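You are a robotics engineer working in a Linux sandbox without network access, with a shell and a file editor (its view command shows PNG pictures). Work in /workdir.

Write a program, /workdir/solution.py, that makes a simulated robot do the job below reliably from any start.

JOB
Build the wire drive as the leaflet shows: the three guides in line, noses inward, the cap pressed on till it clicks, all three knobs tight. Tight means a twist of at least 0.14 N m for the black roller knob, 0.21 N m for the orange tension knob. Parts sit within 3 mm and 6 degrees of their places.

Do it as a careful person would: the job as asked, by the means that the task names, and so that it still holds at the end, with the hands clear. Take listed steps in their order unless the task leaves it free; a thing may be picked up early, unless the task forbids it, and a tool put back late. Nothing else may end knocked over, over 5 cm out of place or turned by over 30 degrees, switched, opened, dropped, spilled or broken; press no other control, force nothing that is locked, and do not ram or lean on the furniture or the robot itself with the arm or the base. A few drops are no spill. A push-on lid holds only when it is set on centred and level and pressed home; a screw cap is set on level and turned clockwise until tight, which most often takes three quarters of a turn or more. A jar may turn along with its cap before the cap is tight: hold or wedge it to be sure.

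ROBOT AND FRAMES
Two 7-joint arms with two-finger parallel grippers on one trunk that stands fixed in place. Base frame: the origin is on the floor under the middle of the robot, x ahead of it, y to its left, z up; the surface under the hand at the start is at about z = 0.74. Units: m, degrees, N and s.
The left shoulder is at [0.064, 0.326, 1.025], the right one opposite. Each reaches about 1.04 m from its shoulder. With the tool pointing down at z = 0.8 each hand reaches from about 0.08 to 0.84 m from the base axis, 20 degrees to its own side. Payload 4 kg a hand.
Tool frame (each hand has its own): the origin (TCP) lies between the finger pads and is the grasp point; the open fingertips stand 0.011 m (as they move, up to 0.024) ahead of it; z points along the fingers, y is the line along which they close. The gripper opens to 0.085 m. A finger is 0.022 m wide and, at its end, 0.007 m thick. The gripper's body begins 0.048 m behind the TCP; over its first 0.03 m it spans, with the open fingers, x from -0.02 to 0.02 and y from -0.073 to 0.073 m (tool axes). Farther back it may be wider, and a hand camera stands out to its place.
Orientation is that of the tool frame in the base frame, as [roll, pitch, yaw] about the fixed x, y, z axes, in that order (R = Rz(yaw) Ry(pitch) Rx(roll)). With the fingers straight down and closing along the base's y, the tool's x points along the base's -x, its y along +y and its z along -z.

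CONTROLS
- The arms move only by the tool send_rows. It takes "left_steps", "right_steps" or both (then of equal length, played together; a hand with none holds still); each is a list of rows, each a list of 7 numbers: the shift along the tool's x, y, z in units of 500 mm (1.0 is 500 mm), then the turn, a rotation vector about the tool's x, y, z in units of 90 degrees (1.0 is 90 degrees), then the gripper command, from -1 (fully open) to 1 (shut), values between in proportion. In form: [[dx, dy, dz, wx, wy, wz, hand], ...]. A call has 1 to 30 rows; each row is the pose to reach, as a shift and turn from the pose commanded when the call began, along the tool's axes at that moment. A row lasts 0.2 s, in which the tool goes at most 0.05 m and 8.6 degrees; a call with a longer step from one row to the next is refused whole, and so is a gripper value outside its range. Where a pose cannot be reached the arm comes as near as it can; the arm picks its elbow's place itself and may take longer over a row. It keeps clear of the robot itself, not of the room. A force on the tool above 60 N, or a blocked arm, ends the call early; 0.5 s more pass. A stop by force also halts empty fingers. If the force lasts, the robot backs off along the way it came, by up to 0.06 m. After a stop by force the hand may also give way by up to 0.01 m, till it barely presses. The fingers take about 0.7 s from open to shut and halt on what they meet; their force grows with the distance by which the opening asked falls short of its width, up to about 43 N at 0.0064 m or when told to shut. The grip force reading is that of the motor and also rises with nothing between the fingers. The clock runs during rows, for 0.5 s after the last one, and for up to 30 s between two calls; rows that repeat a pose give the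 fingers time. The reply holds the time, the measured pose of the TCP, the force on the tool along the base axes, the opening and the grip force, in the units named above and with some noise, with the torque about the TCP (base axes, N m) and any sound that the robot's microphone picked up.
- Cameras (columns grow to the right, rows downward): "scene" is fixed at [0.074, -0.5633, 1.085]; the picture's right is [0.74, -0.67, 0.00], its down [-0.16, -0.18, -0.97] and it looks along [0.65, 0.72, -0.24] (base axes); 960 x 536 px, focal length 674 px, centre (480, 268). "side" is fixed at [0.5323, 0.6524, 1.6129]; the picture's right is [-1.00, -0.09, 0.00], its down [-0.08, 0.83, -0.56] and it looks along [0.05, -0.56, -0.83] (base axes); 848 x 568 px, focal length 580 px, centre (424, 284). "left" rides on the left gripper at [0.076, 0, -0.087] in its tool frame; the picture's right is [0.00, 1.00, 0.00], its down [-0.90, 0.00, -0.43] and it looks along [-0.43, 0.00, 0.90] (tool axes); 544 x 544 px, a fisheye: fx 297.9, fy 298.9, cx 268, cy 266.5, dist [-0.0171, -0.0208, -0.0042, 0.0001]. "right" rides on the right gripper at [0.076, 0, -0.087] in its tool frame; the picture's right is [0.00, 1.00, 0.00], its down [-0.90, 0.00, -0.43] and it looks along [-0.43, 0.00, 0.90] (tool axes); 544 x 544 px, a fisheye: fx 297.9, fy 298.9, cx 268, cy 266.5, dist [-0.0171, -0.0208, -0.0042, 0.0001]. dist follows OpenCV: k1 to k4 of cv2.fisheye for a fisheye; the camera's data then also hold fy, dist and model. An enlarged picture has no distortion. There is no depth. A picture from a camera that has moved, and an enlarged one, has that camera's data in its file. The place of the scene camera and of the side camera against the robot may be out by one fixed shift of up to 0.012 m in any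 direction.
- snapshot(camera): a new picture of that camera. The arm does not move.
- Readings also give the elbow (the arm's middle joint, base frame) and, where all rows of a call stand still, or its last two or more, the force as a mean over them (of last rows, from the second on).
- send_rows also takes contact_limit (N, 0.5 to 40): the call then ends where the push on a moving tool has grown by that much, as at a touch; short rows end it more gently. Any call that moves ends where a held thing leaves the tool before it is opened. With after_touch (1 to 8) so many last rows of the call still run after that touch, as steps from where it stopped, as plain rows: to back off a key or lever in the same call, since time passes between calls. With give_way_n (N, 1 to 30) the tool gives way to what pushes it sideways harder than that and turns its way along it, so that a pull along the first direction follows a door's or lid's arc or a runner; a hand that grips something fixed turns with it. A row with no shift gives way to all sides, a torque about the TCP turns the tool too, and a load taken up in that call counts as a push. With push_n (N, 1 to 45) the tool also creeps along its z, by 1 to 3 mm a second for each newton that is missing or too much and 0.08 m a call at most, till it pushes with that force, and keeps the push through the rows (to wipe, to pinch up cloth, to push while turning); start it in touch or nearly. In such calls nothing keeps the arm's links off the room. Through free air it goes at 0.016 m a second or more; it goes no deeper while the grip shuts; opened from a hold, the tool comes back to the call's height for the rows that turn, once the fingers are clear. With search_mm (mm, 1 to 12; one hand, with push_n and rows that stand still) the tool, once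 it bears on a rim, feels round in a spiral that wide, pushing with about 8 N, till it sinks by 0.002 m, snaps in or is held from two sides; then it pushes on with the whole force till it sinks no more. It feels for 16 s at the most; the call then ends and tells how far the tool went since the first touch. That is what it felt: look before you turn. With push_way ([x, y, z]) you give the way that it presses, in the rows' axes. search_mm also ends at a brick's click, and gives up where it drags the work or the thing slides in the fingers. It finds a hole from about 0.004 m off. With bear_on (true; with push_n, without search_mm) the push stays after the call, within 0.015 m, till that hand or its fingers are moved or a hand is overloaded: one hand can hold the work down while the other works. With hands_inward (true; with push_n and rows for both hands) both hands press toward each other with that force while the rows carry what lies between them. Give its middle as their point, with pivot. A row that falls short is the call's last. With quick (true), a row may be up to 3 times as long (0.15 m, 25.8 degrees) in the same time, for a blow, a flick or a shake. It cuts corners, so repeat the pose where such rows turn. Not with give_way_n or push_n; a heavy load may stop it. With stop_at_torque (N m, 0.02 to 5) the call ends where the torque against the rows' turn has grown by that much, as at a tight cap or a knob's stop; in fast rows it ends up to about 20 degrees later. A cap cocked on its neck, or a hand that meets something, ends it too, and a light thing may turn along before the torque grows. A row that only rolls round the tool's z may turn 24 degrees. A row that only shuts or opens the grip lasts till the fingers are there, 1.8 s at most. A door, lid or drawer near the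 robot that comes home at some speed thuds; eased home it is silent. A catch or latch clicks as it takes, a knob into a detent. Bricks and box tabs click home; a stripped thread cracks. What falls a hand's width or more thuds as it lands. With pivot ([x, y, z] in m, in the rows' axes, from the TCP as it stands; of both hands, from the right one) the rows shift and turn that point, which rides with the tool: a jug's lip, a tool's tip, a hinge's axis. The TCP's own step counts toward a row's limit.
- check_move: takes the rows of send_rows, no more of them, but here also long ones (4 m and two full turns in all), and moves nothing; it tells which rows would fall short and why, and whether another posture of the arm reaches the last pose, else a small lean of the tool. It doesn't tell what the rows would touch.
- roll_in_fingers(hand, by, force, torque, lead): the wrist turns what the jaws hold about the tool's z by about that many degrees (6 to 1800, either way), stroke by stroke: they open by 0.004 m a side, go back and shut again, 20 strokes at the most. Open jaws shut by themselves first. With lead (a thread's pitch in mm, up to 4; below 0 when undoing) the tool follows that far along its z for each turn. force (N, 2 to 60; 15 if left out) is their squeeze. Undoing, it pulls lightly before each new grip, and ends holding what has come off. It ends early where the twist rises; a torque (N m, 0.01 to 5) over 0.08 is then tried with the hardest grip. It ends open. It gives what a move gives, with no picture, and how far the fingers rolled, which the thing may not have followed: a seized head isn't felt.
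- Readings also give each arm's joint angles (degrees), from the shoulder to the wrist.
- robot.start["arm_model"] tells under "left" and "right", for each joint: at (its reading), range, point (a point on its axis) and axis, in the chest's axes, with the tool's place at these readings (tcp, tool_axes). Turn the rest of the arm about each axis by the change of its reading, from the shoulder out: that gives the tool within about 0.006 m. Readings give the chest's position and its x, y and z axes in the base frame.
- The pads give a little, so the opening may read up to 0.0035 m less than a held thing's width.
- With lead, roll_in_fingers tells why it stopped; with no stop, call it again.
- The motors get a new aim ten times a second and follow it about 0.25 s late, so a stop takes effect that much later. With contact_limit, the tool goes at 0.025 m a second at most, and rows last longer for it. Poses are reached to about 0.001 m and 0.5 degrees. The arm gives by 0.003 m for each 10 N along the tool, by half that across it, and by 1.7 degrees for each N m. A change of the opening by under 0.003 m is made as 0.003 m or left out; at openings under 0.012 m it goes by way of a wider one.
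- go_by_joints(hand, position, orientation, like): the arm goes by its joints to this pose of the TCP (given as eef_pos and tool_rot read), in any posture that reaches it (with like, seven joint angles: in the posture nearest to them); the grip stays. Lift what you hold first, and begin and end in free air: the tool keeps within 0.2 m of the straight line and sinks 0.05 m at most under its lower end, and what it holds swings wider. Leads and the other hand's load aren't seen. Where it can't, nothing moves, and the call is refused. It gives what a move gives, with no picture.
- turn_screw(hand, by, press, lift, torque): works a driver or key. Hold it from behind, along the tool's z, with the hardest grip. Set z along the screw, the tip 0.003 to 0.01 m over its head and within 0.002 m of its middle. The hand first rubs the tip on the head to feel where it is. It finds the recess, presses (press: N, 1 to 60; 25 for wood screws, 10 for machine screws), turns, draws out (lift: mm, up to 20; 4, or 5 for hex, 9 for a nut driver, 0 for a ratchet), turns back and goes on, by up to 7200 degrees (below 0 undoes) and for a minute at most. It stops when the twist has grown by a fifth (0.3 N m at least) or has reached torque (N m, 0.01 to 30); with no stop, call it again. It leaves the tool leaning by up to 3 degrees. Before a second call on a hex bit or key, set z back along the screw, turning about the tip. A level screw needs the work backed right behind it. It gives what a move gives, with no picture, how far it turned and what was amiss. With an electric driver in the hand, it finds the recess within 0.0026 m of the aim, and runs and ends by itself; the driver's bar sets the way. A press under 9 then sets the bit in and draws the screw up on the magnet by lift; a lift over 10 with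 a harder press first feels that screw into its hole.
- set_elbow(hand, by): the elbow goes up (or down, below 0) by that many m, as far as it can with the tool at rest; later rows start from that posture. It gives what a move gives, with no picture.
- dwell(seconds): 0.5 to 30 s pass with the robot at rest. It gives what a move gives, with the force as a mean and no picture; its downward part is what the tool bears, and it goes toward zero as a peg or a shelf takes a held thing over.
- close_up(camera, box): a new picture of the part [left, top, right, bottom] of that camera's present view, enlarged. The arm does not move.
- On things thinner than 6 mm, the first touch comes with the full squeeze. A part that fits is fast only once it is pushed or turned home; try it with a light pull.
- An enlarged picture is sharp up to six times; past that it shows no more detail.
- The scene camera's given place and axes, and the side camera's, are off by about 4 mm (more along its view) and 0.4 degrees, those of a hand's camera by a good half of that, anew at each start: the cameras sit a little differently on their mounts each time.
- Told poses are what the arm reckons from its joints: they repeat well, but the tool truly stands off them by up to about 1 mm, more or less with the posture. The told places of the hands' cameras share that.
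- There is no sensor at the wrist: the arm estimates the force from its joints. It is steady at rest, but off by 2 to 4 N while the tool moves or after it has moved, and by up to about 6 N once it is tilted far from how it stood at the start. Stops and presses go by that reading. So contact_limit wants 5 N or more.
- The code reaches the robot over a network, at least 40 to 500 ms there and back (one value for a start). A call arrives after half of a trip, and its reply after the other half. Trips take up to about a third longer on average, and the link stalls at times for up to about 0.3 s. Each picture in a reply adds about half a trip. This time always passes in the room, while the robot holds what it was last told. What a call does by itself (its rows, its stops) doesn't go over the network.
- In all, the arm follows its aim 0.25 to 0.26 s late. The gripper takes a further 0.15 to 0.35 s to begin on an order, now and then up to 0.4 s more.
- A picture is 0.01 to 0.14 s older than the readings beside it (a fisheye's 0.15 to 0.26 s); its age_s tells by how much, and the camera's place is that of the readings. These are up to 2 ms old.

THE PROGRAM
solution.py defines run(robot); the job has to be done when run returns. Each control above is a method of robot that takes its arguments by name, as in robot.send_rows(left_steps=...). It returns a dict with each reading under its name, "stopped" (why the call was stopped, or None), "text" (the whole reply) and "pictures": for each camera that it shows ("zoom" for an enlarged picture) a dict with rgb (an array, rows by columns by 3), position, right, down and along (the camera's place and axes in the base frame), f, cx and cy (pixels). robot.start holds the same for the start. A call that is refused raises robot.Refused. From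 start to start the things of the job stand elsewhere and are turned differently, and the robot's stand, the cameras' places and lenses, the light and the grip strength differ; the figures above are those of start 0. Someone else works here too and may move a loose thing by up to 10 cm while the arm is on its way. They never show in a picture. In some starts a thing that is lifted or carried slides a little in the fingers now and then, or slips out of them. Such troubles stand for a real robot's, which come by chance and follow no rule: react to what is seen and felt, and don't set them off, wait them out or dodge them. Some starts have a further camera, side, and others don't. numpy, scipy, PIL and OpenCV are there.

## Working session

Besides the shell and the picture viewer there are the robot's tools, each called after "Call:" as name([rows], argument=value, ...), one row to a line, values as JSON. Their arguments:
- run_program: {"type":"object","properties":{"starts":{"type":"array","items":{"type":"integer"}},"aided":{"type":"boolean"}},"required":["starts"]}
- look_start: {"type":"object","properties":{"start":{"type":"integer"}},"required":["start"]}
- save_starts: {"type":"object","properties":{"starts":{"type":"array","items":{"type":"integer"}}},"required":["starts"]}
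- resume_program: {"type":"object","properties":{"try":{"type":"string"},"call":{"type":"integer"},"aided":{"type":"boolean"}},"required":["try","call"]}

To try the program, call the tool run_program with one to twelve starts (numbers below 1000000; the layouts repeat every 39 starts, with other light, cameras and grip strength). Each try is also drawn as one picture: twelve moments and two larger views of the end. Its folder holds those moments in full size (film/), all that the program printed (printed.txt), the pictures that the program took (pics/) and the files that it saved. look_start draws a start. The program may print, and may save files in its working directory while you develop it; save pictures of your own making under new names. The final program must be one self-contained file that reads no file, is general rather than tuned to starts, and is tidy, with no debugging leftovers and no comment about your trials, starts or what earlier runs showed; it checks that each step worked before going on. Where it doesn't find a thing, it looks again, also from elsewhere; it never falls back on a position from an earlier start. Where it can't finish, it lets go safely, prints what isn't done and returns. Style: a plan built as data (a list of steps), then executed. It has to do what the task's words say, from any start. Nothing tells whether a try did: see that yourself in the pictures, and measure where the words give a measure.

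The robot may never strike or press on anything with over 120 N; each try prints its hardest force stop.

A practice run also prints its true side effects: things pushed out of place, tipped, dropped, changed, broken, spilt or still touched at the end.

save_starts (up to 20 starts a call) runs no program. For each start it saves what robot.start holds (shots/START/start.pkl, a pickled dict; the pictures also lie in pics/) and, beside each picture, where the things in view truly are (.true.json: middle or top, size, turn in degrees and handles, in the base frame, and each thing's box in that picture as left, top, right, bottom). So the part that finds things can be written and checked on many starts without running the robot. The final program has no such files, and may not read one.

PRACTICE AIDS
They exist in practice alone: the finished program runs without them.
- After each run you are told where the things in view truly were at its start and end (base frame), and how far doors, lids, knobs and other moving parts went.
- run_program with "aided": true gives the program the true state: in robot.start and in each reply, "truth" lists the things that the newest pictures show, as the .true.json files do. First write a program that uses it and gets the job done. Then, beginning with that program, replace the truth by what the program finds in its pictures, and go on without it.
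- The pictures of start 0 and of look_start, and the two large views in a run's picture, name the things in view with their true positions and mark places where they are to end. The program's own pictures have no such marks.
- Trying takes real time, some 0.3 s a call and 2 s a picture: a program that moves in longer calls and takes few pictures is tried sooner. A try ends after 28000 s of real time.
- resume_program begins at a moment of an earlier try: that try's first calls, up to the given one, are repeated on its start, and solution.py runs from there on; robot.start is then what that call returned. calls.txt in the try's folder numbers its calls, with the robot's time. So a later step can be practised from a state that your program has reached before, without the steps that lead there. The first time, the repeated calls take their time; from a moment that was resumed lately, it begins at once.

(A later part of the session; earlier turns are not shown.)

Call:
run_program(starts=[156,157,158,159,161,162,163,165,169,170,171,174], aided=true)

```text
start 156: the program ran to its end; ended at 2195 s after 873 calls; force stops 0; side effects: none; picture: runs/027_start156/film.png
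truly, at the start (base frame, m): wire drive base middle [0.666, -0.014, 0.798], turned -94.0 degrees; brass pinion middle [0.51, 0.032, 0.745], turned -146.0 degrees; white centre guide middle [0.775, 0.318, 0.755], turned 168.0 degrees; black drive gear middle [0.541, 0.387, 0.751], turned 64.0 degrees; grooved feed roller middle [0.693, 0.194, 0.746], turned -167.0 degrees; geared pressure roller middle [0.526, -0.102, 0.751], turned 46.0 degrees; black drive gear middle [0.795, 0.182, 0.751], turned 169.0 degrees; grooved feed roller middle [0.893, 0.295, 0.746], turned 134.0 degrees; geared pressure roller middle [0.84, -0.114, 0.751], turned -112.0 degrees; blue inlet guide middle [0.501, 0.085, 0.756], turned 28.0 degrees; brass outlet guide middle [0.452, 0.139, 0.756], turned 155.0 degrees; red pressure bridge middle [0.603, 0.158, 0.75], turned 50.0 degrees; yellow shaft cap middle [0.728, 0.335, 0.748], turned -28.0 degrees; black roller knob middle [0.558, 0.271, 0.751], turned 37.0 degrees; black roller knob middle [0.695, 0.464, 0.751], turned 161.0 degrees; orange tension knob middle [0.521, -0.233, 0.757], turned -10.0 degrees
truly, at the end (base frame, m): wire drive base middle [0.67, -0.016, 0.798], turned -94.0 degrees; brass pinion middle [0.631, -0.013, 0.823], turned -146.0 degrees; white centre guide middle [0.667, -0.016, 0.833], turned 86.0 degrees; black drive gear middle [0.649, 0.016, 0.829], turned 59.0 degrees; grooved feed roller middle [0.649, 0.015, 0.834], turned 158.0 degrees; geared pressure roller middle [0.689, 0.013, 0.829], turned 59.0 degrees; black drive gear middle [0.645, -0.044, 0.829], turned 141.0 degrees; grooved feed roller middle [0.646, -0.043, 0.834], turned -39.0 degrees; geared pressure roller middle [0.685, -0.047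, 0.829], turned -31.0 degrees; blue inlet guide middle [0.671, 0.047, 0.834], turned -94.0 degrees; brass outlet guide middle [0.663, -0.077, 0.834], turned 86.0 degrees; red pressure bridge middle [0.704, -0.018, 0.851], turned -95.0 degrees; yellow shaft cap middle [0.632, -0.013, 0.837], turned -62.0 degrees; black roller knob middle [0.645, -0.044, 0.852], turned 117.0 degrees; black roller knob middle [0.649, 0.016, 0.852], turned -37.0 degrees; orange tension knob middle [0.719, -0.019, 0.866], turned 70.0 degrees
[196] seat the black drive gear: the left hand was stopped in row 5 (left hand): the held thing left the tool; the commanded pose is now the measured one
[602] seat the brass outlet guide: the right hand was stopped in row 6 (right hand): the held thing left the tool; the commanded pose is now the measured one
[873] The wire drive is built.
real 2025 cpu 137 MB 197

start 157: the program ran to its end; ended at 1299 s after 621 calls; force stops 0; side effects: none; picture: runs/027_start157/film.png
truly, at the start (base frame, m): wire drive base middle [0.59, 0.067, 0.798], turned -9.0 degrees; brass pinion middle [0.434, -0.009, 0.745], turned -13.0 degrees; white centre guide middle [0.51, 0.21, 0.755], turned -89.0 degrees; black drive gear middle [0.458, 0.211, 0.751], turned 54.0 degrees; grooved feed roller middle [0.659, 0.434, 0.746], turned 111.0 degrees; geared pressure roller middle [0.627, -0.06, 0.751], turned 49.0 degrees; black drive gear middle [0.8, 0.476, 0.751], turned -143.0 degrees; grooved feed roller middle [0.482, 0.408, 0.746], turned 145.0 degrees; geared pressure roller middle [0.648, -0.2, 0.751], turned -164.0 degrees; blue inlet guide middle [0.484, -0.089, 0.756], turned 118.0 degrees; brass outlet guide middle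 [0.533, -0.077, 0.756], turned 122.0 degrees; red pressure bridge middle [0.553, -0.183, 0.75], turned -126.0 degrees; yellow shaft cap middle [0.621, 0.569, 0.748], turned 2.0 degrees; black roller knob middle [0.607, 0.256, 0.751], turned -173.0 degrees; black roller knob middle [0.571, 0.185, 0.751], turned -81.0 degrees; orange tension knob middle [0.424, -0.115, 0.757], turned 6.0 degrees
truly, at the end (base frame, m): wire drive base middle [0.59, 0.068, 0.798], turned -9.0 degrees; brass pinion middle [0.584, 0.03, 0.823], turned -22.0 degrees; white centre guide middle [0.589, 0.066, 0.833], turned 171.0 degrees; black drive gear middle [0.557, 0.051, 0.829], turned 45.0 degrees; grooved feed roller middle [0.557, 0.051, 0.834], turned 91.0 degrees; geared pressure roller middle [0.563, 0.09, 0.829], turned 54.0 degrees; black drive gear middle [0.616, 0.041, 0.829], turned 180.0 degrees; grooved feed roller middle [0.615, 0.041, 0.834], turned 66.0 degrees; geared pressure roller middle [0.622, 0.08, 0.829], turned 171.0 degrees; blue inlet guide middle [0.528, 0.075, 0.834], turned -9.0 degrees; brass outlet guide middle [0.651, 0.055, 0.834], turned 171.0 degrees; red pressure bridge middle [0.595, 0.102, 0.851], turned -9.0 degrees; yellow shaft cap middle [0.583, 0.03, 0.837], turned -46.0 degrees; black roller knob middle [0.556, 0.05, 0.852], turned -99.0 degrees; black roller knob middle [0.616, 0.041, 0.852], turned -102.0 degrees; orange tension knob middle [0.598, 0.117, 0.866], turned 46.0 degrees
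[621] The wire drive is built.
real 1366 cpu 99 MB 195

start 158: the program ran to its end; ended at 1450 s after 638 calls; force stops 0; side effects: none; picture: runs/027_start158/film.png
truly, at the start (base frame, m): wire drive base middle [0.594, 0.091, 0.798], turned 77.0 degrees; brass pinion middle [0.571, 0.241, 0.745], turned 169.0 degrees; white centre guide middle [0.416, 0.127, 0.755], turned 93.0 degrees; black drive gear middle [0.419, 0.493, 0.751], turned 57.0 degrees; grooved feed roller middle [0.454, 0.408, 0.746], turned -130.0 degrees; geared pressure roller middle [0.605, -0.259, 0.751], turned -75.0 degrees; black drive gear middle [0.545, 0.399, 0.751], turned 53.0 degrees; grooved feed roller middle [0.748, 0.181, 0.746], turned 101.0 degrees; geared pressure roller middle [0.608, -0.074, 0.751], turned 143.0 degrees; blue inlet guide middle [0.603, -0.187, 0.756], turned -68.0 degrees; brass outlet guide middle [0.808, -0.189, 0.756], turned -28.0 degrees; red pressure bridge middle [0.424, 0.047, 0.75], turned -20.0 degrees; yellow shaft cap middle [0.416, 0.266, 0.748], turned -135.0 degrees; black roller knob middle [0.5, 0.479, 0.751], turned 80.0 degrees; black roller knob middle [0.718, 0.529, 0.751], turned 170.0 degrees; orange tension knob middle [0.71, -0.106, 0.757], turned -153.0 degrees
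truly, at the end (base frame, m): wire drive base middle [0.594, 0.091, 0.798], turned 77.0 degrees; brass pinion middle [0.632, 0.082, 0.823], turned 154.0 degrees; white centre guide middle [0.596, 0.091, 0.833], turned 75.0 degrees; black drive gear middle [0.623, 0.115, 0.829], turned -4.0 degrees; grooved feed roller middle [0.623, 0.115, 0.834], turned 158.0 degrees; geared pressure roller middle [0.584, 0.124, 0.829], turned -31.0 degrees; black drive gear middle [0.609, 0.057, 0.829], turned 23.0 degrees; grooved feed roller middle [0.609, 0.057, 0.834], turned 128.0 degrees; geared pressure roller middle [0.57, 0.065, 0.829], turned -121.0 degrees; blue inlet guide middle [0.582, 0.03, 0.834], turned 77.0 degrees; brass outlet guide middle [0.61, 0.151, 0.834], turned -104.0 degrees; red pressure bridge middle [0.56, 0.099, 0.851], turned 77.0 degrees; yellow shaft cap middle [0.631, 0.082, 0.836], turned -148.0 degrees; black roller knob middle [0.609, 0.057, 0.852], turned 33.0 degrees; black roller knob middle [0.623, 0.115, 0.852], turned -102.0 degrees; orange tension knob middle [0.546, 0.102, 0.866], turned -91.0 degrees
[234] seat the black drive gear: the fingers did not close on it as they should
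[638] The wire drive is built.
real 1416 cpu 118 MB 207

start 159: the program ran to its end; ended at 1325 s after 637 calls; force stops 0; side effects: none; picture: runs/027_start159/film.png
truly, at the start (base frame, m): wire drive base middle [0.526, 0.08, 0.798], turned -28.0 degrees; brass pinion middle [0.712, 0.166, 0.745], turned 113.0 degrees; white centre guide middle [0.708, 0.311, 0.755], turned -71.0 degrees; black drive gear middle [0.53, 0.552, 0.751], turned 27.0 degrees; grooved feed roller middle [0.626, 0.308, 0.746], turned -117.0 degrees; geared pressure roller middle [0.687, -0.011, 0.751], turned -48.0 degrees; black drive gear middle [0.561, 0.237, 0.751], turned 93.0 degrees; grooved feed roller middle [0.692, 0.432, 0.746], turned -12.0 degrees; geared pressure roller middle [0.522, -0.337, 0.751], turned 176.0 degrees; blue inlet guide middle [0.363, -0.203, 0.756], turned 98.0 degrees; brass outlet guide middle [0.544, -0.199, 0.756], turned -123.0 degrees; red pressure bridge middle [0.494, -0.115, 0.75], turned -166.0 degrees; yellow shaft cap middle [0.719, 0.101, 0.748], turned 173.0 degrees; black roller knob middle [0.478, 0.428, 0.751], turned 21.0 degrees; black roller knob middle [0.42, 0.268, 0.751], turned 28.0 degrees; orange tension knob middle [0.401, -0.075, 0.757], turned 67.0 degrees
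truly, at the end (base frame, m): wire drive base middle [0.526, 0.08, 0.798], turned -28.0 degrees; brass pinion middle [0.508, 0.046, 0.823], turned 125.0 degrees; white centre guide middle [0.525, 0.077, 0.833], turned -30.0 degrees; black drive gear middle [0.489, 0.074, 0.829], turned -22.0 degrees; grooved feed roller middle [0.49, 0.074, 0.834], turned -115.0 degrees; geared pressure roller middle [0.561, 0.081, 0.829], turned -46.0 degrees; black drive gear middle [0.542, 0.045, 0.829], turned 80.0 degrees; grooved feed roller middle [0.542, 0.045, 0.834], turned -91.0 degrees; geared pressure roller middle [0.508, 0.11, 0.829], turned -74.0 degrees; blue inlet guide middle [0.47, 0.107, 0.834], turned -28.0 degrees; brass outlet guide middle [0.58, 0.048, 0.834], turned 152.0 degrees; red pressure bridge middle [0.543, 0.11, 0.851], turned -28.0 degrees; yellow shaft cap middle [0.508, 0.046, 0.837], turned 154.0 degrees; black roller knob middle [0.489, 0.074, 0.852], turned 62.0 degrees; black roller knob middle [0.542, 0.046, 0.852], turned 17.0 degrees; orange tension knob middle [0.55, 0.123, 0.866], turned 54.0 degrees
[637] The wire drive is built.
real 1292 cpu 78 MB 188

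start 161: the program ran to its end; ended at 1347 s after 644 calls; force stops 0; side effects: none; picture: runs/027_start161/film.png
truly, at the start (base frame, m): wire drive base middle [0.598, 0.136, 0.798], turned 93.0 degrees; brass pinion middle [0.548, 0.453, 0.745], turned 173.0 degrees; white centre guide middle [0.597, 0.541, 0.755], turned 143.0 degrees; black drive gear middle [0.471, 0.151, 0.751], turned 126.0 degrees; grooved feed roller middle [0.433, 0.428, 0.746], turned 13.0 degrees; geared pressure roller middle [0.376, -0.165, 0.751], turned -171.0 degrees; black drive gear middle [0.502, 0.371, 0.751], turned -88.0 degrees; grooved feed roller middle [0.606, 0.34, 0.746], turned -175.0 degrees; geared pressure roller middle [0.544, -0.027, 0.751], turned 68.0 degrees; blue inlet guide middle [0.442, 0.043, 0.756], turned -17.0 degrees; brass outlet guide middle [0.4, 0.158, 0.756], turned 121.0 degrees; red pressure bridge middle [0.553, -0.14, 0.75], turned -6.0 degrees; yellow shaft cap middle [0.454, 0.301, 0.748], turned 120.0 degrees; black roller knob middle [0.723, 0.337, 0.751], turned 48.0 degrees; black roller knob middle [0.707, 0.173, 0.751], turned 138.0 degrees; orange tension knob middle [0.403, -0.063, 0.757], turned -163.0 degrees
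truly, at the end (base frame, m): wire drive base middle [0.598, 0.136, 0.798], turned 93.0 degrees; brass pinion middle [0.636, 0.138, 0.823], turned 145.0 degrees; white centre guide middle [0.601, 0.136, 0.833], turned 94.0 degrees; black drive gear middle [0.619, 0.167, 0.829], turned -177.0 degrees; grooved feed roller middle [0.619, 0.167, 0.834], turned -64.0 degrees; geared pressure roller middle [0.579, 0.165, 0.829], turned 156.0 degrees; black drive gear middle [0.622, 0.107, 0.829], turned -114.0 degrees; grooved feed roller middle [0.622, 0.107, 0.834], turned -163.0 degrees; geared pressure roller middle [0.582, 0.105, 0.829], turned 3.0 degrees; blue inlet guide middle [0.604, 0.074, 0.834], turned 94.0 degrees; brass outlet guide middle [0.597, 0.199, 0.834], turned -87.0 degrees; red pressure bridge middle [0.563, 0.134, 0.851], turned 93.0 degrees; yellow shaft cap middle [0.637, 0.137, 0.837], turned 102.0 degrees; black roller knob middle [0.622, 0.107, 0.852], turned 48.0 degrees; black roller knob middle [0.619, 0.167, 0.852], turned 3.0 degrees; orange tension knob middle [0.549, 0.133, 0.866], turned 174.0 degrees
[644] The wire drive is built.
real 1325 cpu 85 MB 193

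start 162: the program ran to its end; ended at 1296 s after 619 calls; force stops 0; side effects: none; picture: runs/027_start162/film.png
truly, at the start (base frame, m): wire drive base middle [0.645, 0.135, 0.798], turned 13.0 degrees; brass pinion middle [0.433, 0.382, 0.745], turned 2.0 degrees; white centre guide middle [0.687, 0.532, 0.755], turned 43.0 degrees; black drive gear middle [0.677, 0.428, 0.751], turned -125.0 degrees; grooved feed roller middle [0.516, 0.47, 0.746], turned -134.0 degrees; geared pressure roller middle [0.39, 0.049, 0.751], turned -95.0 degrees; black drive gear middle [0.454, 0.276, 0.751], turned -106.0 degrees; grooved feed roller middle [0.742, 0.603, 0.746], turned 81.0 degrees; geared pressure roller middle [0.547, -0.157, 0.751], turned -165.0 degrees; blue inlet guide middle [0.465, -0.089, 0.756], turned 64.0 degrees; brass outlet guide middle [0.529, -0.236, 0.756], turned 113.0 degrees; red pressure bridge middle [0.385, 0.175, 0.75], turned 4.0 degrees; yellow shaft cap middle [0.563, 0.336, 0.748], turned 95.0 degrees; black roller knob middle [0.636, 0.363, 0.751], turned -168.0 degrees; black roller knob middle [0.637, 0.272, 0.751], turned -138.0 degrees; orange tension knob middle [0.392, -0.09, 0.757], turned 158.0 degrees
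truly, at the end (base frame, m): wire drive base middle [0.645, 0.135, 0.798], turned 13.0 degrees; brass pinion middle [0.654, 0.098, 0.823], turned -39.0 degrees; white centre guide middle [0.646, 0.133, 0.833], turned 13.0 degrees; black drive gear middle [0.621, 0.106, 0.829], turned -158.0 degrees; grooved feed roller middle [0.621, 0.107, 0.834], turned -162.0 degrees; geared pressure roller middle [0.671, 0.158, 0.829], turned -150.0 degrees; black drive gear middle [0.679, 0.119, 0.829], turned -113.0 degrees; grooved feed roller middle [0.68, 0.12, 0.834], turned 43.0 degrees; geared pressure roller middle [0.612, 0.145, 0.829], turned -149.0 degrees; blue inlet guide middle [0.585, 0.119, 0.834], turned 12.0 degrees; brass outlet guide middle [0.707, 0.146, 0.834], turned -167.0 degrees; red pressure bridge middle [0.638, 0.168, 0.851], turned 12.0 degrees; yellow shaft cap middle [0.654, 0.097, 0.837], turned 76.0 degrees; black roller knob middle [0.621, 0.107, 0.852], turned -120.0 degrees; black roller knob middle [0.679, 0.12, 0.852], turned 19.0 degrees; orange tension knob middle [0.634, 0.183, 0.866], turned -114.0 degrees
[619] The wire drive is built.
real 1290 cpu 86 MB 191

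start 163: the program ran to its end; ended at 4471 s after 2407 calls; force stops 3, the hardest at 65 N; side effects: none; picture: runs/027_start163/film.png
truly, at the start (base frame, m): wire drive base middle [0.453, -0.026, 0.798], turned -128.0 degrees; brass pinion middle [0.343, 0.426, 0.745], turned -109.0 degrees; white centre guide middle [0.374, 0.235, 0.755], turned 34.0 degrees; black drive gear middle [0.434, 0.151, 0.751], turned 98.0 degrees; grooved feed roller middle [0.657, 0.143, 0.746], turned 115.0 degrees; geared pressure roller middle [0.395, -0.402, 0.751], turned -78.0 degrees; black drive gear middle [0.419, 0.323, 0.751], turned -8.0 degrees; grooved feed roller middle [0.665, 0.033, 0.746], turned 84.0 degrees; geared pressure roller middle [0.651, -0.038, 0.751], turned -22.0 degrees; blue inlet guide middle [0.31, -0.248, 0.756], turned -178.0 degrees; brass outlet guide middle [0.424, -0.31, 0.756], turned -117.0 degrees; red pressure bridge middle [0.527, -0.375, 0.75], turned 146.0 degrees; yellow shaft cap middle [0.701, 0.24, 0.748], turned 160.0 degrees; black roller knob middle [0.536, 0.339, 0.751], turned 29.0 degrees; black roller knob middle [0.601, 0.33, 0.751], turned -158.0 degrees; orange tension knob middle [0.639, -0.245, 0.757], turned -110.0 degrees
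truly, at the end (base frame, m): wire drive base middle [0.453, -0.026, 0.798], turned -128.0 degrees; brass pinion middle [0.422, -0.003, 0.823], turned -179.0 degrees; white centre guide middle [0.451, -0.025, 0.833], turned 53.0 degrees; black drive gear middle [0.453, 0.012, 0.829], turned 89.0 degrees; grooved feed roller middle [0.417, -0.036, 0.834], turned 56.0 degrees; geared pressure roller middle [0.448, -0.06, 0.829], turned 34.0 degrees; black drive gear middle [0.417, -0.036, 0.829], turned -60.0 degrees; grooved feed roller middle [0.454, 0.012, 0.834], turned 66.0 degrees; geared pressure roller middle [0.485, -0.012, 0.829], turned -2.0 degrees; blue inlet guide middle [0.489, 0.025, 0.834], turned -128.0 degrees; brass outlet guide middle [0.412, -0.074, 0.834], turned 52.0 degrees; red pressure bridge middle [0.48, -0.047, 0.85], turned -128.0 degrees; yellow shaft cap middle [0.422, -0.002, 0.837], turned 132.0 degrees; black roller knob middle [0.417, -0.036, 0.852], turned 141.0 degrees; black roller knob middle [0.453, 0.012, 0.852], turned -38.0 degrees; orange tension knob middle [0.378, -0.242, 0.754], turned 107.0 degrees
[519] seat the brass outlet guide: the right hand was stopped in row 6 (right hand): the held thing left the tool; the commanded pose is now the measured one
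[676] seat the orange tension knob: the right hand was stopped in row 5 (right hand): the held thing left the tool; the commanded pose is now the measured one
[789] seat the orange tension knob: the fingers did not close on it as they should
[1096] seat the orange tension knob: the left hand was stopped in row 6 (left hand): the force on the tool passed its limit at 65 N (the readings are from after the stop); the commanded pose is now the measured one
[1377] seat the orange tension knob: the left hand was stopped in row 5 (left hand): the arm was blocked (forearm on something outside); the commanded pose is now the measured one
[1677] seat the orange tension knob: the left hand was stopped in row 6 (left hand): the force on the tool passed its limit at 63 N (the readings are from after the stop); the commanded pose is now the measured one
[1962] seat the orange tension knob: the left hand was stopped in row 4 (left hand): the arm was blocked (forearm on something outside); the commanded pose is now the measured one
[2236] seat the orange tension knob: the left hand was stopped in row 6 (left hand): the force on the tool passed its limit at 63 N (the readings are from after the stop); the commanded pose is now the measured one
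[2340] seat the orange tension knob: the right hand fell short on its way
[2393] seat the orange tension knob: the left hand does not get to its pose
[2397] seat the orange tension knob: the left hand fell short on its way
[2400] seat the orange tension knob: the left hand fell short on its way
[2403] seat the orange tension knob: the left hand fell short on its way
[2403] Stopped: seat the orange tension knob has failed too often.
[2407] withdrawing: the left hand fell short on its way
[2407] Not done: seat the orange tension knob, screw the orange tension knob.
real 3919 cpu 1468 MB 240

start 165: the program ran to its end; ended at 1350 s after 662 calls; force stops 0; side effects: none; picture: runs/027_start165/film.png
truly, at the start (base frame, m): wire drive base middle [0.628, -0.112, 0.798], turned -85.0 degrees; brass pinion middle [0.627, 0.249, 0.745], turned 174.0 degrees; white centre guide middle [0.578, 0.367, 0.755], turned 28.0 degrees; black drive gear middle [0.639, 0.076, 0.751], turned -85.0 degrees; grooved feed roller middle [0.508, 0.443, 0.746], turned -140.0 degrees; geared pressure roller middle [0.534, 0.04, 0.751], turned -28.0 degrees; black drive gear middle [0.745, 0.527, 0.751], turned -45.0 degrees; grooved feed roller middle [0.517, 0.298, 0.746], turned -80.0 degrees; geared pressure roller middle [0.477, -0.339, 0.751], turned -81.0 degrees; blue inlet guide middle [0.781, -0.194, 0.756], turned 84.0 degrees; brass outlet guide middle [0.547, -0.312, 0.756], turned 30.0 degrees; red pressure bridge middle [0.455, 0.205, 0.75], turned -24.0 degrees; yellow shaft cap middle [0.476, 0.086, 0.748], turned 30.0 degrees; black roller knob middle [0.595, 0.171, 0.751], turned 97.0 degrees; black roller knob middle [0.464, 0.373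, 0.751], turned 136.0 degrees; orange tension knob middle [0.636, -0.269, 0.757], turned 46.0 degrees
truly, at the end (base frame, m): wire drive base middle [0.628, -0.112, 0.798], turned -85.0 degrees; brass pinion middle [0.59, -0.115, 0.823], turned 121.0 degrees; white centre guide middle [0.626, -0.112, 0.833], turned 92.0 degrees; black drive gear middle [0.603, -0.084, 0.829], turned -94.0 degrees; grooved feed roller middle [0.604, -0.083, 0.834], turned 8.0 degrees; geared pressure roller middle [0.643, -0.08, 0.829], turned 5.0 degrees; black drive gear middle [0.608, -0.143, 0.829], turned -67.0 degrees; grooved feed roller middle [0.609, -0.143, 0.834], turned -50.0 degrees; geared pressure roller middle [0.648, -0.14, 0.829], turned -76.0 degrees; blue inlet guide middle [0.621, -0.05, 0.834], turned -85.0 degrees; brass outlet guide middle [0.631, -0.174, 0.834], turned 95.0 degrees; red pressure bridge middle [0.663, -0.109, 0.851], turned -85.0 degrees; yellow shaft cap middle [0.59, -0.115, 0.837], turned 4.0 degrees; black roller knob middle [0.603, -0.084, 0.852], turned -129.0 degrees; black roller knob middle [0.609, -0.143, 0.852], turned -175.0 degrees; orange tension knob middle [0.678, -0.107, 0.866], turned -145.0 degrees
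[662] The wire drive is built.
real 1330 cpu 86 MB 196

start 169: the program ran to its end; ended at 1731 s after 842 calls; force stops 0; side effects: none; picture: runs/027_start169/film.png
truly, at the start (base frame, m): wire drive base middle [0.677, -0.164, 0.798], turned 85.0 degrees; brass pinion middle [0.664, 0.328, 0.745], turned 161.0 degrees; white centre guide middle [0.628, -0.03, 0.755], turned -140.0 degrees; black drive gear middle [0.632, 0.495, 0.751], turned 67.0 degrees; grooved feed roller middle [0.782, 0.19, 0.746], turned 139.0 degrees; geared pressure roller middle [0.788, -0.16, 0.751], turned 90.0 degrees; black drive gear middle [0.741, 0.42, 0.751], turned 110.0 degrees; grooved feed roller middle [0.713, 0.121, 0.746], turned 80.0 degrees; geared pressure roller middle [0.608, -0.387, 0.751], turned -114.0 degrees; blue inlet guide middle [0.71, 0.015, 0.756], turned -162.0 degrees; brass outlet guide middle [0.494, 0.159, 0.756], turned -28.0 degrees; red pressure bridge middle [0.509, 0.024, 0.75], turned 140.0 degrees; yellow shaft cap middle [0.678, 0.394, 0.748], turned -141.0 degrees; black roller knob middle [0.538, 0.108, 0.751], turned 25.0 degrees; black roller knob middle [0.731, 0.272, 0.751], turned 88.0 degrees; orange tension knob middle [0.518, -0.081, 0.757], turned 97.0 degrees
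truly, at the end (base frame, m): wire drive base middle [0.676, -0.164, 0.798], turned 85.0 degrees; brass pinion middle [0.715, -0.167, 0.823], turned -133.0 degrees; white centre guide middle [0.679, -0.164, 0.833], turned -96.0 degrees; black drive gear middle [0.696, -0.196, 0.829], turned -86.0 degrees; grooved feed roller middle [0.702, -0.136, 0.834], turned 64.0 degrees; geared pressure roller middle [0.662, -0.132, 0.829], turned 76.0 degrees; black drive gear middle [0.701, -0.136, 0.829], turned 76.0 degrees; grooved feed roller middle [0.696, -0.196, 0.834], turned 56.0 degrees; geared pressure roller middle [0.657, -0.192, 0.829], turned -59.0 degrees; blue inlet guide middle [0.674, -0.226, 0.834], turned 85.0 degrees; brass outlet guide middle [0.685, -0.102, 0.834], turned -95.0 degrees; red pressure bridge middle [0.643, -0.16, 0.851], turned 85.0 degrees; yellow shaft cap middle [0.715, -0.167, 0.837], turned 135.0 degrees; black roller knob middle [0.696, -0.195, 0.852], turned -137.0 degrees; black roller knob middle [0.701, -0.136, 0.852], turned 176.0 degrees; orange tension knob middle [0.627, -0.159, 0.866], turned -78.0 degrees
[842] The wire drive is built.
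real 1527 cpu 105 MB 192

start 170: the program ran to its end; ended at 1614 s after 708 calls; force stops 0; side effects: none; picture: runs/027_start170/film.png
truly, at the start (base frame, m): wire drive base middle [0.572, 0.1, 0.798], turned -90.0 degrees; brass pinion middle [0.35, 0.115, 0.745], turned 69.0 degrees; white centre guide middle [0.663, 0.43, 0.755], turned -29.0 degrees; black drive gear middle [0.459, 0.192, 0.751], turned -34.0 degrees; grooved feed roller middle [0.491, 0.316, 0.746], turned -32.0 degrees; geared pressure roller middle [0.546, -0.069, 0.751], turned -170.0 degrees; black drive gear middle [0.424, 0.534, 0.751], turned 16.0 degrees; grooved feed roller middle [0.726, 0.034, 0.746], turned 149.0 degrees; geared pressure roller middle [0.435, 0.001, 0.751], turned -70.0 degrees; blue inlet guide middle [0.473, -0.175, 0.756], turned 139.0 degrees; brass outlet guide middle [0.454, -0.345, 0.756], turned -121.0 degrees; red pressure bridge middle [0.674, -0.056, 0.75], turned -98.0 degrees; yellow shaft cap middle [0.437, 0.123, 0.748], turned 84.0 degrees; black roller knob middle [0.461, 0.381, 0.751], turned -81.0 degrees; black roller knob middle [0.698, 0.14, 0.751], turned 73.0 degrees; orange tension knob middle [0.598, -0.23, 0.757], turned 124.0 degrees
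truly, at the end (base frame, m): wire drive base middle [0.572, 0.101, 0.798], turned -90.0 degrees; brass pinion middle [0.534, 0.101, 0.823], turned 52.0 degrees; white centre guide middle [0.57, 0.1, 0.833], turned -87.0 degrees; black drive gear middle [0.549, 0.131, 0.829], turned 28.0 degrees; grooved feed roller middle [0.549, 0.13, 0.834], turned -32.0 degrees; geared pressure roller middle [0.59, 0.13, 0.829], turned -81.0 degrees; black drive gear middle [0.55, 0.07, 0.829], turned -18.0 degrees; grooved feed roller middle [0.55, 0.071, 0.834], turned 99.0 degrees; geared pressure roller middle [0.59, 0.07, 0.829], turned -63.0 degrees; blue inlet guide middle [0.569, 0.163, 0.834], turned -90.0 degrees; brass outlet guide middle [0.57, 0.038, 0.834], turned 90.0 degrees; red pressure bridge middle [0.607, 0.101, 0.851], turned -90.0 degrees; yellow shaft cap middle [0.534, 0.101, 0.837], turned 75.0 degrees; black roller knob middle [0.55, 0.07, 0.852], turned 46.0 degrees; black roller knob middle [0.55, 0.13, 0.852], turned 136.0 degrees; orange tension knob middle [0.622, 0.101, 0.866], turned 141.0 degrees
[105] seat the brass pinion: the fingers did not close on it as they should
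[708] The wire drive is built.
real 1454 cpu 101 MB 191

start 171: the program ran to its end; ended at 1626 s after 671 calls; force stops 0; side effects: none; picture: runs/027_start171/film.png
truly, at the start (base frame, m): wire drive base middle [0.529, -0.006, 0.798], turned -89.0 degrees; brass pinion middle [0.68, 0.09, 0.745], turned 89.0 degrees; white centre guide middle [0.334, 0.348, 0.755], turned 51.0 degrees; black drive gear middle [0.523, 0.148, 0.751], turned 97.0 degrees; grooved feed roller middle [0.634, 0.195, 0.746], turned 44.0 degrees; geared pressure roller middle [0.673, -0.315, 0.751], turned -28.0 degrees; black drive gear middle [0.366, -0.047, 0.751], turned -7.0 degrees; grooved feed roller middle [0.404, 0.291, 0.746], turned -112.0 degrees; geared pressure roller middle [0.568, -0.198, 0.751], turned -112.0 degrees; blue inlet guide middle [0.337, -0.148, 0.756], turned -165.0 degrees; brass outlet guide middle [0.394, 0.016, 0.756], turned -79.0 degrees; red pressure bridge middle [0.674, 0.011, 0.75], turned 82.0 degrees; yellow shaft cap middle [0.374, -0.099, 0.748], turned -103.0 degrees; black roller knob middle [0.628, 0.296, 0.751], turned 127.0 degrees; black roller knob middle [0.528, 0.227, 0.751], turned 12.0 degrees; orange tension knob middle [0.704, -0.251, 0.757], turned 121.0 degrees
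truly, at the end (base frame, m): wire drive base middle [0.529, -0.006, 0.798], turned -89.0 degrees; brass pinion middle [0.491, -0.007, 0.823], turned 104.0 degrees; white centre guide middle [0.527, -0.006, 0.833], turned 90.0 degrees; black drive gear middle [0.506, 0.024, 0.829], turned 83.0 degrees; grooved feed roller middle [0.506, 0.024, 0.834], turned -135.0 degrees; geared pressure roller middle [0.548, -0.035, 0.829], turned 53.0 degrees; black drive gear middle [0.508, -0.036, 0.829], turned 10.0 degrees; grooved feed roller middle [0.508, -0.036, 0.834], turned 179.0 degrees; geared pressure roller middle [0.546, 0.025, 0.829], turned -26.0 degrees; blue inlet guide middle [0.526, 0.056, 0.834], turned -88.0 degrees; brass outlet guide middle [0.528, -0.068, 0.834], turned 92.0 degrees; red pressure bridge middle [0.563, -0.005, 0.851], turned -89.0 degrees; yellow shaft cap middle [0.491, -0.007, 0.837], turned -91.0 degrees; black roller knob middle [0.506, 0.024, 0.852], turned -87.0 degrees; black roller knob middle [0.508, -0.036, 0.852], turned 142.0 degrees; orange tension knob middle [0.579, -0.005, 0.866], turned -72.0 degrees
[466] seat the geared pressure roller: the right hand was stopped in row 6 (right hand): the held thing left the tool; the commanded pose is now the measured one
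[671] The wire drive is built.
real 1442 cpu 105 MB 201

start 174: the program ran to its end; ended at 1418 s after 666 calls; force stops 0; side effects: none; picture: runs/027_start174/film.png
truly, at the start (base frame, m): wire drive base middle [0.588, 0.05, 0.798], turned -152.0 degrees; brass pinion middle [0.516, 0.484, 0.745], turned 119.0 degrees; white centre guide middle [0.59, 0.415, 0.755], turned 4.0 degrees; black drive gear middle [0.595, 0.521, 0.751], turned 39.0 degrees; grooved feed roller middle [0.643, 0.328, 0.746], turned -50.0 degrees; geared pressure roller middle [0.434, 0.145, 0.751], turned -91.0 degrees; black drive gear middle [0.779, 0.078, 0.751], turned -3.0 degrees; grooved feed roller middle [0.565, 0.311, 0.746], turned -76.0 degrees; geared pressure roller middle [0.546, -0.13, 0.751], turned 122.0 degrees; blue inlet guide middle [0.778, -0.278, 0.756], turned -173.0 degrees; brass outlet guide middle [0.682, -0.171, 0.756], turned 1.0 degrees; red pressure bridge middle [0.763, -0.143, 0.75], turned 104.0 degrees; yellow shaft cap middle [0.632, 0.191, 0.748], turned 25.0 degrees; black roller knob middle [0.565, 0.374, 0.751], turned -18.0 degrees; black roller knob middle [0.536, 0.43, 0.751], turned 103.0 degrees; orange tension knob middle [0.468, -0.122, 0.757], turned -95.0 degrees
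truly, at the end (base frame, m): wire drive base middle [0.588, 0.049, 0.798], turned -152.0 degrees; brass pinion middle [0.57, 0.083, 0.823], turned 80.0 degrees; white centre guide middle [0.587, 0.051, 0.833], turned 26.0 degrees; black drive gear middle [0.603, 0.083, 0.829], turned -53.0 degrees; grooved feed roller middle [0.55, 0.054, 0.834], turned -112.0 degrees; geared pressure roller middle [0.57, 0.019, 0.829], turned -133.0 degrees; black drive gear middle [0.55, 0.055, 0.829], turned 29.0 degrees; grooved feed roller middle [0.604, 0.083, 0.834], turned -87.0 degrees; geared pressure roller middle [0.622, 0.048, 0.829], turned 163.0 degrees; blue inlet guide middle [0.642, 0.081, 0.834], turned -152.0 degrees; brass outlet guide middle [0.531, 0.022, 0.834], turned 27.0 degrees; red pressure bridge middle [0.603, 0.019, 0.851], turned -152.0 degrees; yellow shaft cap middle [0.569, 0.083, 0.837], turned 14.0 degrees; black roller knob middle [0.604, 0.083, 0.852], turned -17.0 degrees; black roller knob middle [0.551, 0.055, 0.852], turned 165.0 degrees; orange tension knob middle [0.611, 0.006, 0.866], turned -99.0 degrees
[211] seat the black drive gear: it is not where it was
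[666] The wire drive is built.
real 1372 cpu 119 MB 196
```

```bash
cd /workdir; pkill -f 'sleep 30' ; sort -k2 -n -r /tmp/mem.log | head -3; awk '/^\[67[0-9] /,0' runs/027_start163/log.txt | grep -v -E 'identify|SCAN|fallen\?|FELL' | cut -c1-330 | head -120
```

```text
06:12:52 1976 2008 25
06:13:23 1954 2030 25
06:16:53 1939 2045 25
[674 1354s]   grasped 28.8 28.5
[675 1354s]   take orange tension knob 0.9 105 [ 0.77 -0.02 -0.    0.   -0.    0.13] depth 0.34 v0675_take
[675 1354s]   gripped 28.8 22.7 [ 0.54  0.62 -0.36  0.14  0.42 -0.13] ('true', array([ 0.48,  0.34, 24.2 ]), 0)
[676 1355s] LOST orange tension knob [ 638.4 -244.9  781.2] 6 base [450.68 -25.11]
[676 1355s]   call send_rows heard None stopped in row 5 (right hand): the held thing left the tool; the commanded pose is now the measured one {} [ 639.  -244.5  876.7] [12.5 45.4  8.2 70.1 -6.2 64.6 30.4] [1.3 1.1 0.9]
[676 1355s] PRINT seat the orange tension knob: the right hand was stopped in row 5 (right hand): the held thing left the tool; the commanded pose is now the measured one
[676 1355s] FREE HAND [ 639.  -244.5  876.7] 0.0 orange tension knob
[678 1359s] HUNT orange tension knob [array([ 639. , -244.5,  876.7]), array([ 637.12, -249.02,  740.  ])]
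[694 1382s] EXAMINED orange tension knob 1 0.26 lean 101.99 [ 617.02 -229.14  756.69] TRUE [(694, [626, -241, 754], 90)]
[777 1485s] EXAMINED orange tension knob 12 0.33 lean 95.35 [495.39 -48.85 835.63] TRUE [(777, [626, -241, 754], 90)]
[777 1485s] HUNTED orange tension knob 95.35 [495.39 -48.85 835.63] TRUE [(777, [626, -241, 754], 90)]
[777 1485s] RESCUE orange tension knob 8 24.74 right Grip(heading=0, width=17, low=0, high=9, x=0.0, y=0.0, axial=False) -90 slants 39.31 0.0 [14.05 55.96  0.   66.17 32.94 82.53 51.84] [ 57.02  55.1    0.    70.08   0.    54.82 -72.02] to lean 90.0
[785 1532s]   move {'contact_limit': 8} [-0.19 -0.14  0.02  0.3   0.15  0.04] [1.7 2.2 0.8] 
[789 1536s] PRINT seat the orange tension knob: the fingers did not close on it as they should
[789 1536s] FREE HAND [516.2 -43.8 853.8] 0.0 None
[791 1540s] HUNT orange tension knob [array([505.74, -35.46, 837.21])]
[808 1568s] EXAMINED orange tension knob 1 0.26 lean 161.36 [ 618.88 -231.76  760.4 ] TRUE [(808, [626, -241, 754], 90)]
[810 1582s]   call go_by_joints heard None None {} [ 627.3 -224.9 1000.3] [  11.2   39.2    1.6   58.3   -0.9   82.7 -110.8] [1.9 0.1 0.4]
[855 1601s] EXAMINED orange tension knob 12 0.24 lean 167.49 [435.96 -18.56 867.33] TRUE [(855, [626, -241, 754], 90)]
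[857 1628s]   call go_by_joints heard None None {} [465.6 -35.3 998.9] [ 34.7  28.3  -1.7  77.7   0.6  73.9 111.1] [0.9 0.3 1.6]
[880 1672s]   call go_by_joints heard None None {} [ 329.2 -478.  1000.4] [-23.2   3.2   6.2 112.2  -0.4  64.8   0.8] [ 2.6 -0.5  0.1]
[964 1833s] EXAMINED orange tension knob 1 0.24 lean 92.88 [ 624.24 -232.95  754.28] TRUE [(964, [626, -241, 754], 90)]
[1046 2017s]   call go_by_joints heard None None {} [ 476.8   90.5 1000.8] [ 30.4  25.5   0.9  82.   -0.2  72.6 109.3] [-0.2  0.   0.8]
[1096 2104s]   call send_rows heard None stopped in row 6 (left hand): the force on the tool passed its limit at 65 N (the readings are from after the stop); the commanded pose is now the measured one {} [ 477.3  628.5 1002.3] [-19.7  27.4  30.1  82.2 -20.3  70.1 116.9] [ -4.2  -0.1 -13.1]
[1096 2104s] PRINT seat the orange tension knob: the left hand was stopped in row 6 (left hand): the force on the tool passed its limit at 65 N (the readings are from after the stop); the commanded pose is now the measured one
[1096 2104s] FREE HAND [ 477.3  628.5 1002.3] 85.2 None
[1097 2105s] HUNT orange tension knob [array([505.74, -35.46, 837.21])]
[1117 2125s]   call go_by_joints heard None None {} [446.5 -41.  999.6] [  44.1   33.     0.7   69.6   -0.3   77.4 -110.9] [-1.5 -0.8  1.5]
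[1145 2136s] EXAMINED orange tension knob 12 0.25 lean 74.2 [470.26 -45.73 875.19] TRUE [(1145, [626, -241, 754], 90)]
[1147 2169s]   call go_by_joints heard None None {} [465.3 -18.7 999.8] [ 39.5  32.8  -2.1  69.9   1.3  77.2 110.6] [-0.4 -0.5  0.2]
[1172 2211s] EXAMINED orange tension knob 1 0.29 lean 95.43 [ 616.37 -227.6   755.  ] TRUE [(1172, [626, -241, 754], 90)]
[1184 2241s]   call go_by_joints heard None None {} [330.  478.6 999.4] [-21.3   3.3   8.3 112.4  -0.6  64.5   1.1] [0.9 0.4 0.2]
[1242 2340s]   call go_by_joints heard None None {} [ 607.8 -157.4 1001.2] [ 16.7  38.6  -1.5  59.3   1.1  81.9 116.6] [ 2.1  0.4 -0.6]
[1377 2596s]   call send_rows heard None stopped in row 5 (left hand): the arm was blocked (forearm on something outside); the commanded pose is now the measured one {} [ 451.8  618.2 1003.2] [-42.1  26.7  -8.9  80.    4.2  73.8 103.2] [ 0.3 -1.  -0.5]
[1377 2596s] PRINT seat the orange tension knob: the left hand was stopped in row 5 (left hand): the arm was blocked (forearm on something outside); the commanded pose is now the measured one
[1377 2596s] FREE HAND [ 451.8  618.2 1003.2] 85.2 None
[1378 2597s] HUNT orange tension knob [array([505.74, -35.46, 837.21])]
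[1427 2626s] EXAMINED orange tension knob 12 0.27 lean 95.12 [495.58 -49.02 834.92] TRUE [(1427, [626, -241, 754], 90)]
[1429 2661s]   call go_by_joints heard None None {} [ 465.4  -17.5 1001.1] [ 39.2  32.9  -2.3  69.6   1.2  77.7 111.1] [-0.9 -1.3 -0.5]
[1454 2704s] EXAMINED orange tension knob 1 0.26 lean 101.46 [ 617.42 -229.24  756.55] TRUE [(1454, [626, -241, 754], 90)]
[1463 2732s]   call go_by_joints heard None None {} [ 331.6  479.5 1001.1] [-20.3   3.4   9.  111.9  -0.3  65.    0.6] [-0.2 -0.9  1. ]
[1538 2873s] EXAMINED orange tension knob 1 0.27 lean 86.96 [ 624.46 -241.41  753.69] TRUE [(1538, [626, -241, 754], 90)]
[1625 3061s]   call go_by_joints heard None None {} [ 478.8   90.2 1000.2] [ 30.1  25.6   0.8  81.8  -0.5  72.5 109.4] [ 0.1  0.8 -0.8]
[1677 3152s]   call send_rows heard None stopped in row 6 (left hand): the force on the tool passed its limit at 63 N (the readings are from after the stop); the commanded pose is now the measured one {} [ 469.2  627.4 1000.1] [-18.9  28.6  30.6  80.5 -17.7  73.3 116.7] [-0.7 -1.3 -1.2]
[1677 3152s] PRINT seat the orange tension knob: the left hand was stopped in row 6 (left hand): the force on the tool passed its limit at 63 N (the readings are from after the stop); the commanded pose is now the measured one
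[1677 3152s] FREE HAND [ 469.2  627.4 1000.1] 85.2 None
[1678 3153s] HUNT orange tension knob [array([505.74, -35.46, 837.21])]
[1726 3182s] EXAMINED orange tension knob 12 0.28 lean 95.48 [495.48 -48.72 834.99] TRUE [(1726, [626, -241, 754], 90)]
[1728 3215s]   call go_by_joints heard None None {} [ 446.7  -39.  1001.3] [  43.9   32.8    0.7   69.7   -0.4   77.6 -110.6] [ 1.4 -0.9 -1.3]
[1752 3254s] EXAMINED orange tension knob 1 0.29 lean 97.02 [ 615.53 -227.62  755.43] TRUE [(1752, [626, -241, 754], 90)]
[1822 3390s]   call go_by_joints heard None None {} [ 607.1 -158.   999.7] [ 17.   38.7  -0.3  59.3   0.   82.1 117.2] [ 1.1  0.5 -1.9]
[1962 3644s]   call send_rows heard None stopped in row 4 (left hand): the arm was blocked (forearm on something outside); the commanded pose is now the measured one {} [ 445.5  619.6 1001.6] [-48.2  27.2 -18.   80.7   8.7  73.8 100. ] [ 0.8 -0.5 -0.4]
[1962 3644s] PRINT seat the orange tension knob: the left hand was stopped in row 4 (left hand): the arm was blocked (forearm on something outside); the commanded pose is now the measured one
[1962 3644s] FREE HAND [ 445.5  619.6 1001.6] 85.2 None
[1963 3646s] HUNT orange tension knob [array([505.74, -35.46, 837.21])]
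[2011 3676s] EXAMINED orange tension knob 12 0.26 lean 95.34 [495.42 -48.59 834.67] TRUE [(2011, [626, -241, 754], 90)]
[2013 3711s]   call go_by_joints heard None None {} [ 465.4  -19.7 1000.5] [ 39.4  33.   -2.   69.5   0.9  77.5 111. ] [-0.3 -0.8 -1. ]
[2038 3754s] EXAMINED orange tension knob 1 0.25 lean 81.46 [ 623.72 -240.74  754.04] TRUE [(2038, [626, -241, 754], 90)]
[2046 3785s]   call go_by_joints heard None None {} [ 330.9  478.3 1000.2] [-26.9   3.4   2.2 112.1  -0.1  64.6   0. ] [0.4 0.  1.2]
[2098 3892s]   call go_by_joints heard None None {} [ 608.1 -158.6 1000.5] [ 17.1  38.6  -0.1  59.3   0.   82.  117.3] [ 0.  -0.7 -1.9]
[2185 4069s]   call go_by_joints heard None None {} [ 477.1   90.6 1000. ] [ 30.5  25.5   1.3  82.2  -0.6  72.3 109.7] [ 0.1 -0.3 -1.3]
[2236 4156s]   call send_rows heard None stopped in row 6 (left hand): the force on the tool passed its limit at 63 N (the readings are from after the stop); the commanded pose is now the measured one {} [ 477.   629.2 1002.1] [-19.   27.4  30.9  82.3 -20.2  70.  116.3] [ 5.7  2.7 -4.9]
[2236 4156s] PRINT seat the orange tension knob: the left hand was stopped in row 6 (left hand): the force on the tool passed its limit at 63 N (the readings are from after the stop); the commanded pose is now the measured one
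[2236 4156s] FREE HAND [ 477.   629.2 1002.1] 85.2 None
[2237 4157s] HUNT orange tension knob [array([505.74, -35.46, 837.21])]
[2258 4181s]   call go_by_joints heard None None {} [ 445.9  -39.7 1000.1] [  44.2   32.8    0.9   69.8   -0.4   77.5 -111. ] [ 0.8 -0.9 -0.8]
[2286 4193s] EXAMINED orange tension knob 12 0.25 lean 95.17 [494.8  -48.39 835.81] TRUE [(2286, [626, -241, 754], 90)]
[2288 4228s]   call go_by_joints heard None None {} [465.2 -19.2 999.9] [ 39.4  33.   -2.4  69.6   1.5  77.5 110.4] [ 0.6 -0.3 -1.3]
[2316 4272s] EXAMINED orange tension knob 1 0.32 lean 105.85 [ 624.43 -241.64  757.58] TRUE [(2316, [626, -241, 754], 90)]
[2324 4302s]   call go_by_joints heard None None {} [ 329.5  479.4 1000. ] [-21.9   3.2   8.1 112.3  -0.8  64.6   1.9] [ 1.1 -0.4  0.5]
[2328 4306s] HUNTED orange tension knob 105.85 [ 624.43 -241.64  757.58] TRUE [(2328, [626, -241, 754], 90)]
[2328 4306s] RESCUE orange tension knob 8 20.03 right Grip(heading=0, width=28.5, low=12, high=26, x=0.0, y=0.0, axial=False) 60 slants 47.28 60.0 [ 33.14  63.52   0.    73.93 -49.06  68.92  59.85] [  84.55   76.94    0.     51.62  -52.01   88.26 -134.64] to lean 0.0
[2334 4331s]   move {'contact_limit': 8} [-0.27  0.02  0.14  0.14 -0.19 -0.06] [ 3.  -0.6 -1.1] 
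[2336 4334s]   grasped 29.3 28.5
[2337 4337s]   move {'contact_limit': 15} [-0.55  0.53  0.35  0.08  0.06 -0.  ] [ 0.5 -0.5 -1.3] 
[2337 4337s] SET DOWN [354.58 188.9  769.28]
[2340 4347s] PRINT seat the orange tension knob: the right hand fell short on its way
[2340 4347s] FREE HAND [368.7 168.6 909.3] 29.3 orange tension knob
[2341 4348s] SET DOWN [ 381.86 -236.82  771.69]
[2346 4359s]   move {'contact_limit': 8} [ 0.14 -0.38  5.71 -0.33 -0.09 -0.2 ] [ 0.4  0.6 -1.9] stopped in row 12 (right hand): the force on the tool change
[2348 4363s] HUNT orange tension knob [array([ 353.72, -244.78,  757.59])]
[2362 4385s] EXAMINED orange tension knob 1 0.38 lean 93.93 [ 393.56 -237.74  754.58] TRUE [(2362, [378, -242, 754], 90)]
[2381 4431s] HUNTED orange tension knob 93.93 [ 393.56 -237.74  754.58] TRUE [(2381, [378, -242, 754], 90)]
[2381 4431s] RESCUE orange tension knob 8 15.17 left Grip(heading=18, width=28.5, low=12, high=26, x=0.0, y=0.0, axial=False) -45 slants 48.93 45.0 [-81.55  71.42   0.    55.5   51.28  72.59 124.18] [-20.28  60.89   0.    78.45  -5.87  85.39   5.4 ] to lean 0.0
[2393 4456s] PRINT seat the orange tension knob: the left hand does not get to its pose
[2393 4456s] FREE HAND [ 346.5 -251.9  923.9] 36.4 None
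[2395 4458s] HUNT orange tension knob [array([ 409.73, -232.63,  755.75])]
[2397 4460s] PRINT seat the orange tension knob: the left hand fell short on its way
[2397 4460s] FREE HAND [ 346.4 -251.8  935.6] 42.4 None
[2398 4462s] HUNT orange tension knob [array([ 409.73, -232.63,  755.75])]
[2400 4463s] PRINT seat the orange tension knob: the left hand fell short on its way
[2400 4463s] FREE HAND [ 346.1 -251.4  935.6] 48.4 None
[2401 4465s] HUNT orange tension knob [array([ 409.73, -232.63,  755.75])]
[2403 4466s] PRINT seat the orange tension knob: the left hand fell short on its way
[2403 4466s] PRINT Stopped: seat the orange tension knob has failed too often.
[2403 4466s] FREE HAND [ 346.1 -251.4  935.6] 54.4 None
[2404 4468s] FREE HAND [ 346.1 -251.3  935.6] 60.4 None
[2407 4471s] PRINT withdrawing: the left hand fell short on its way
[2407 4471s] PRINT Not done: seat the orange tension knob, screw the orange tension knob.
```

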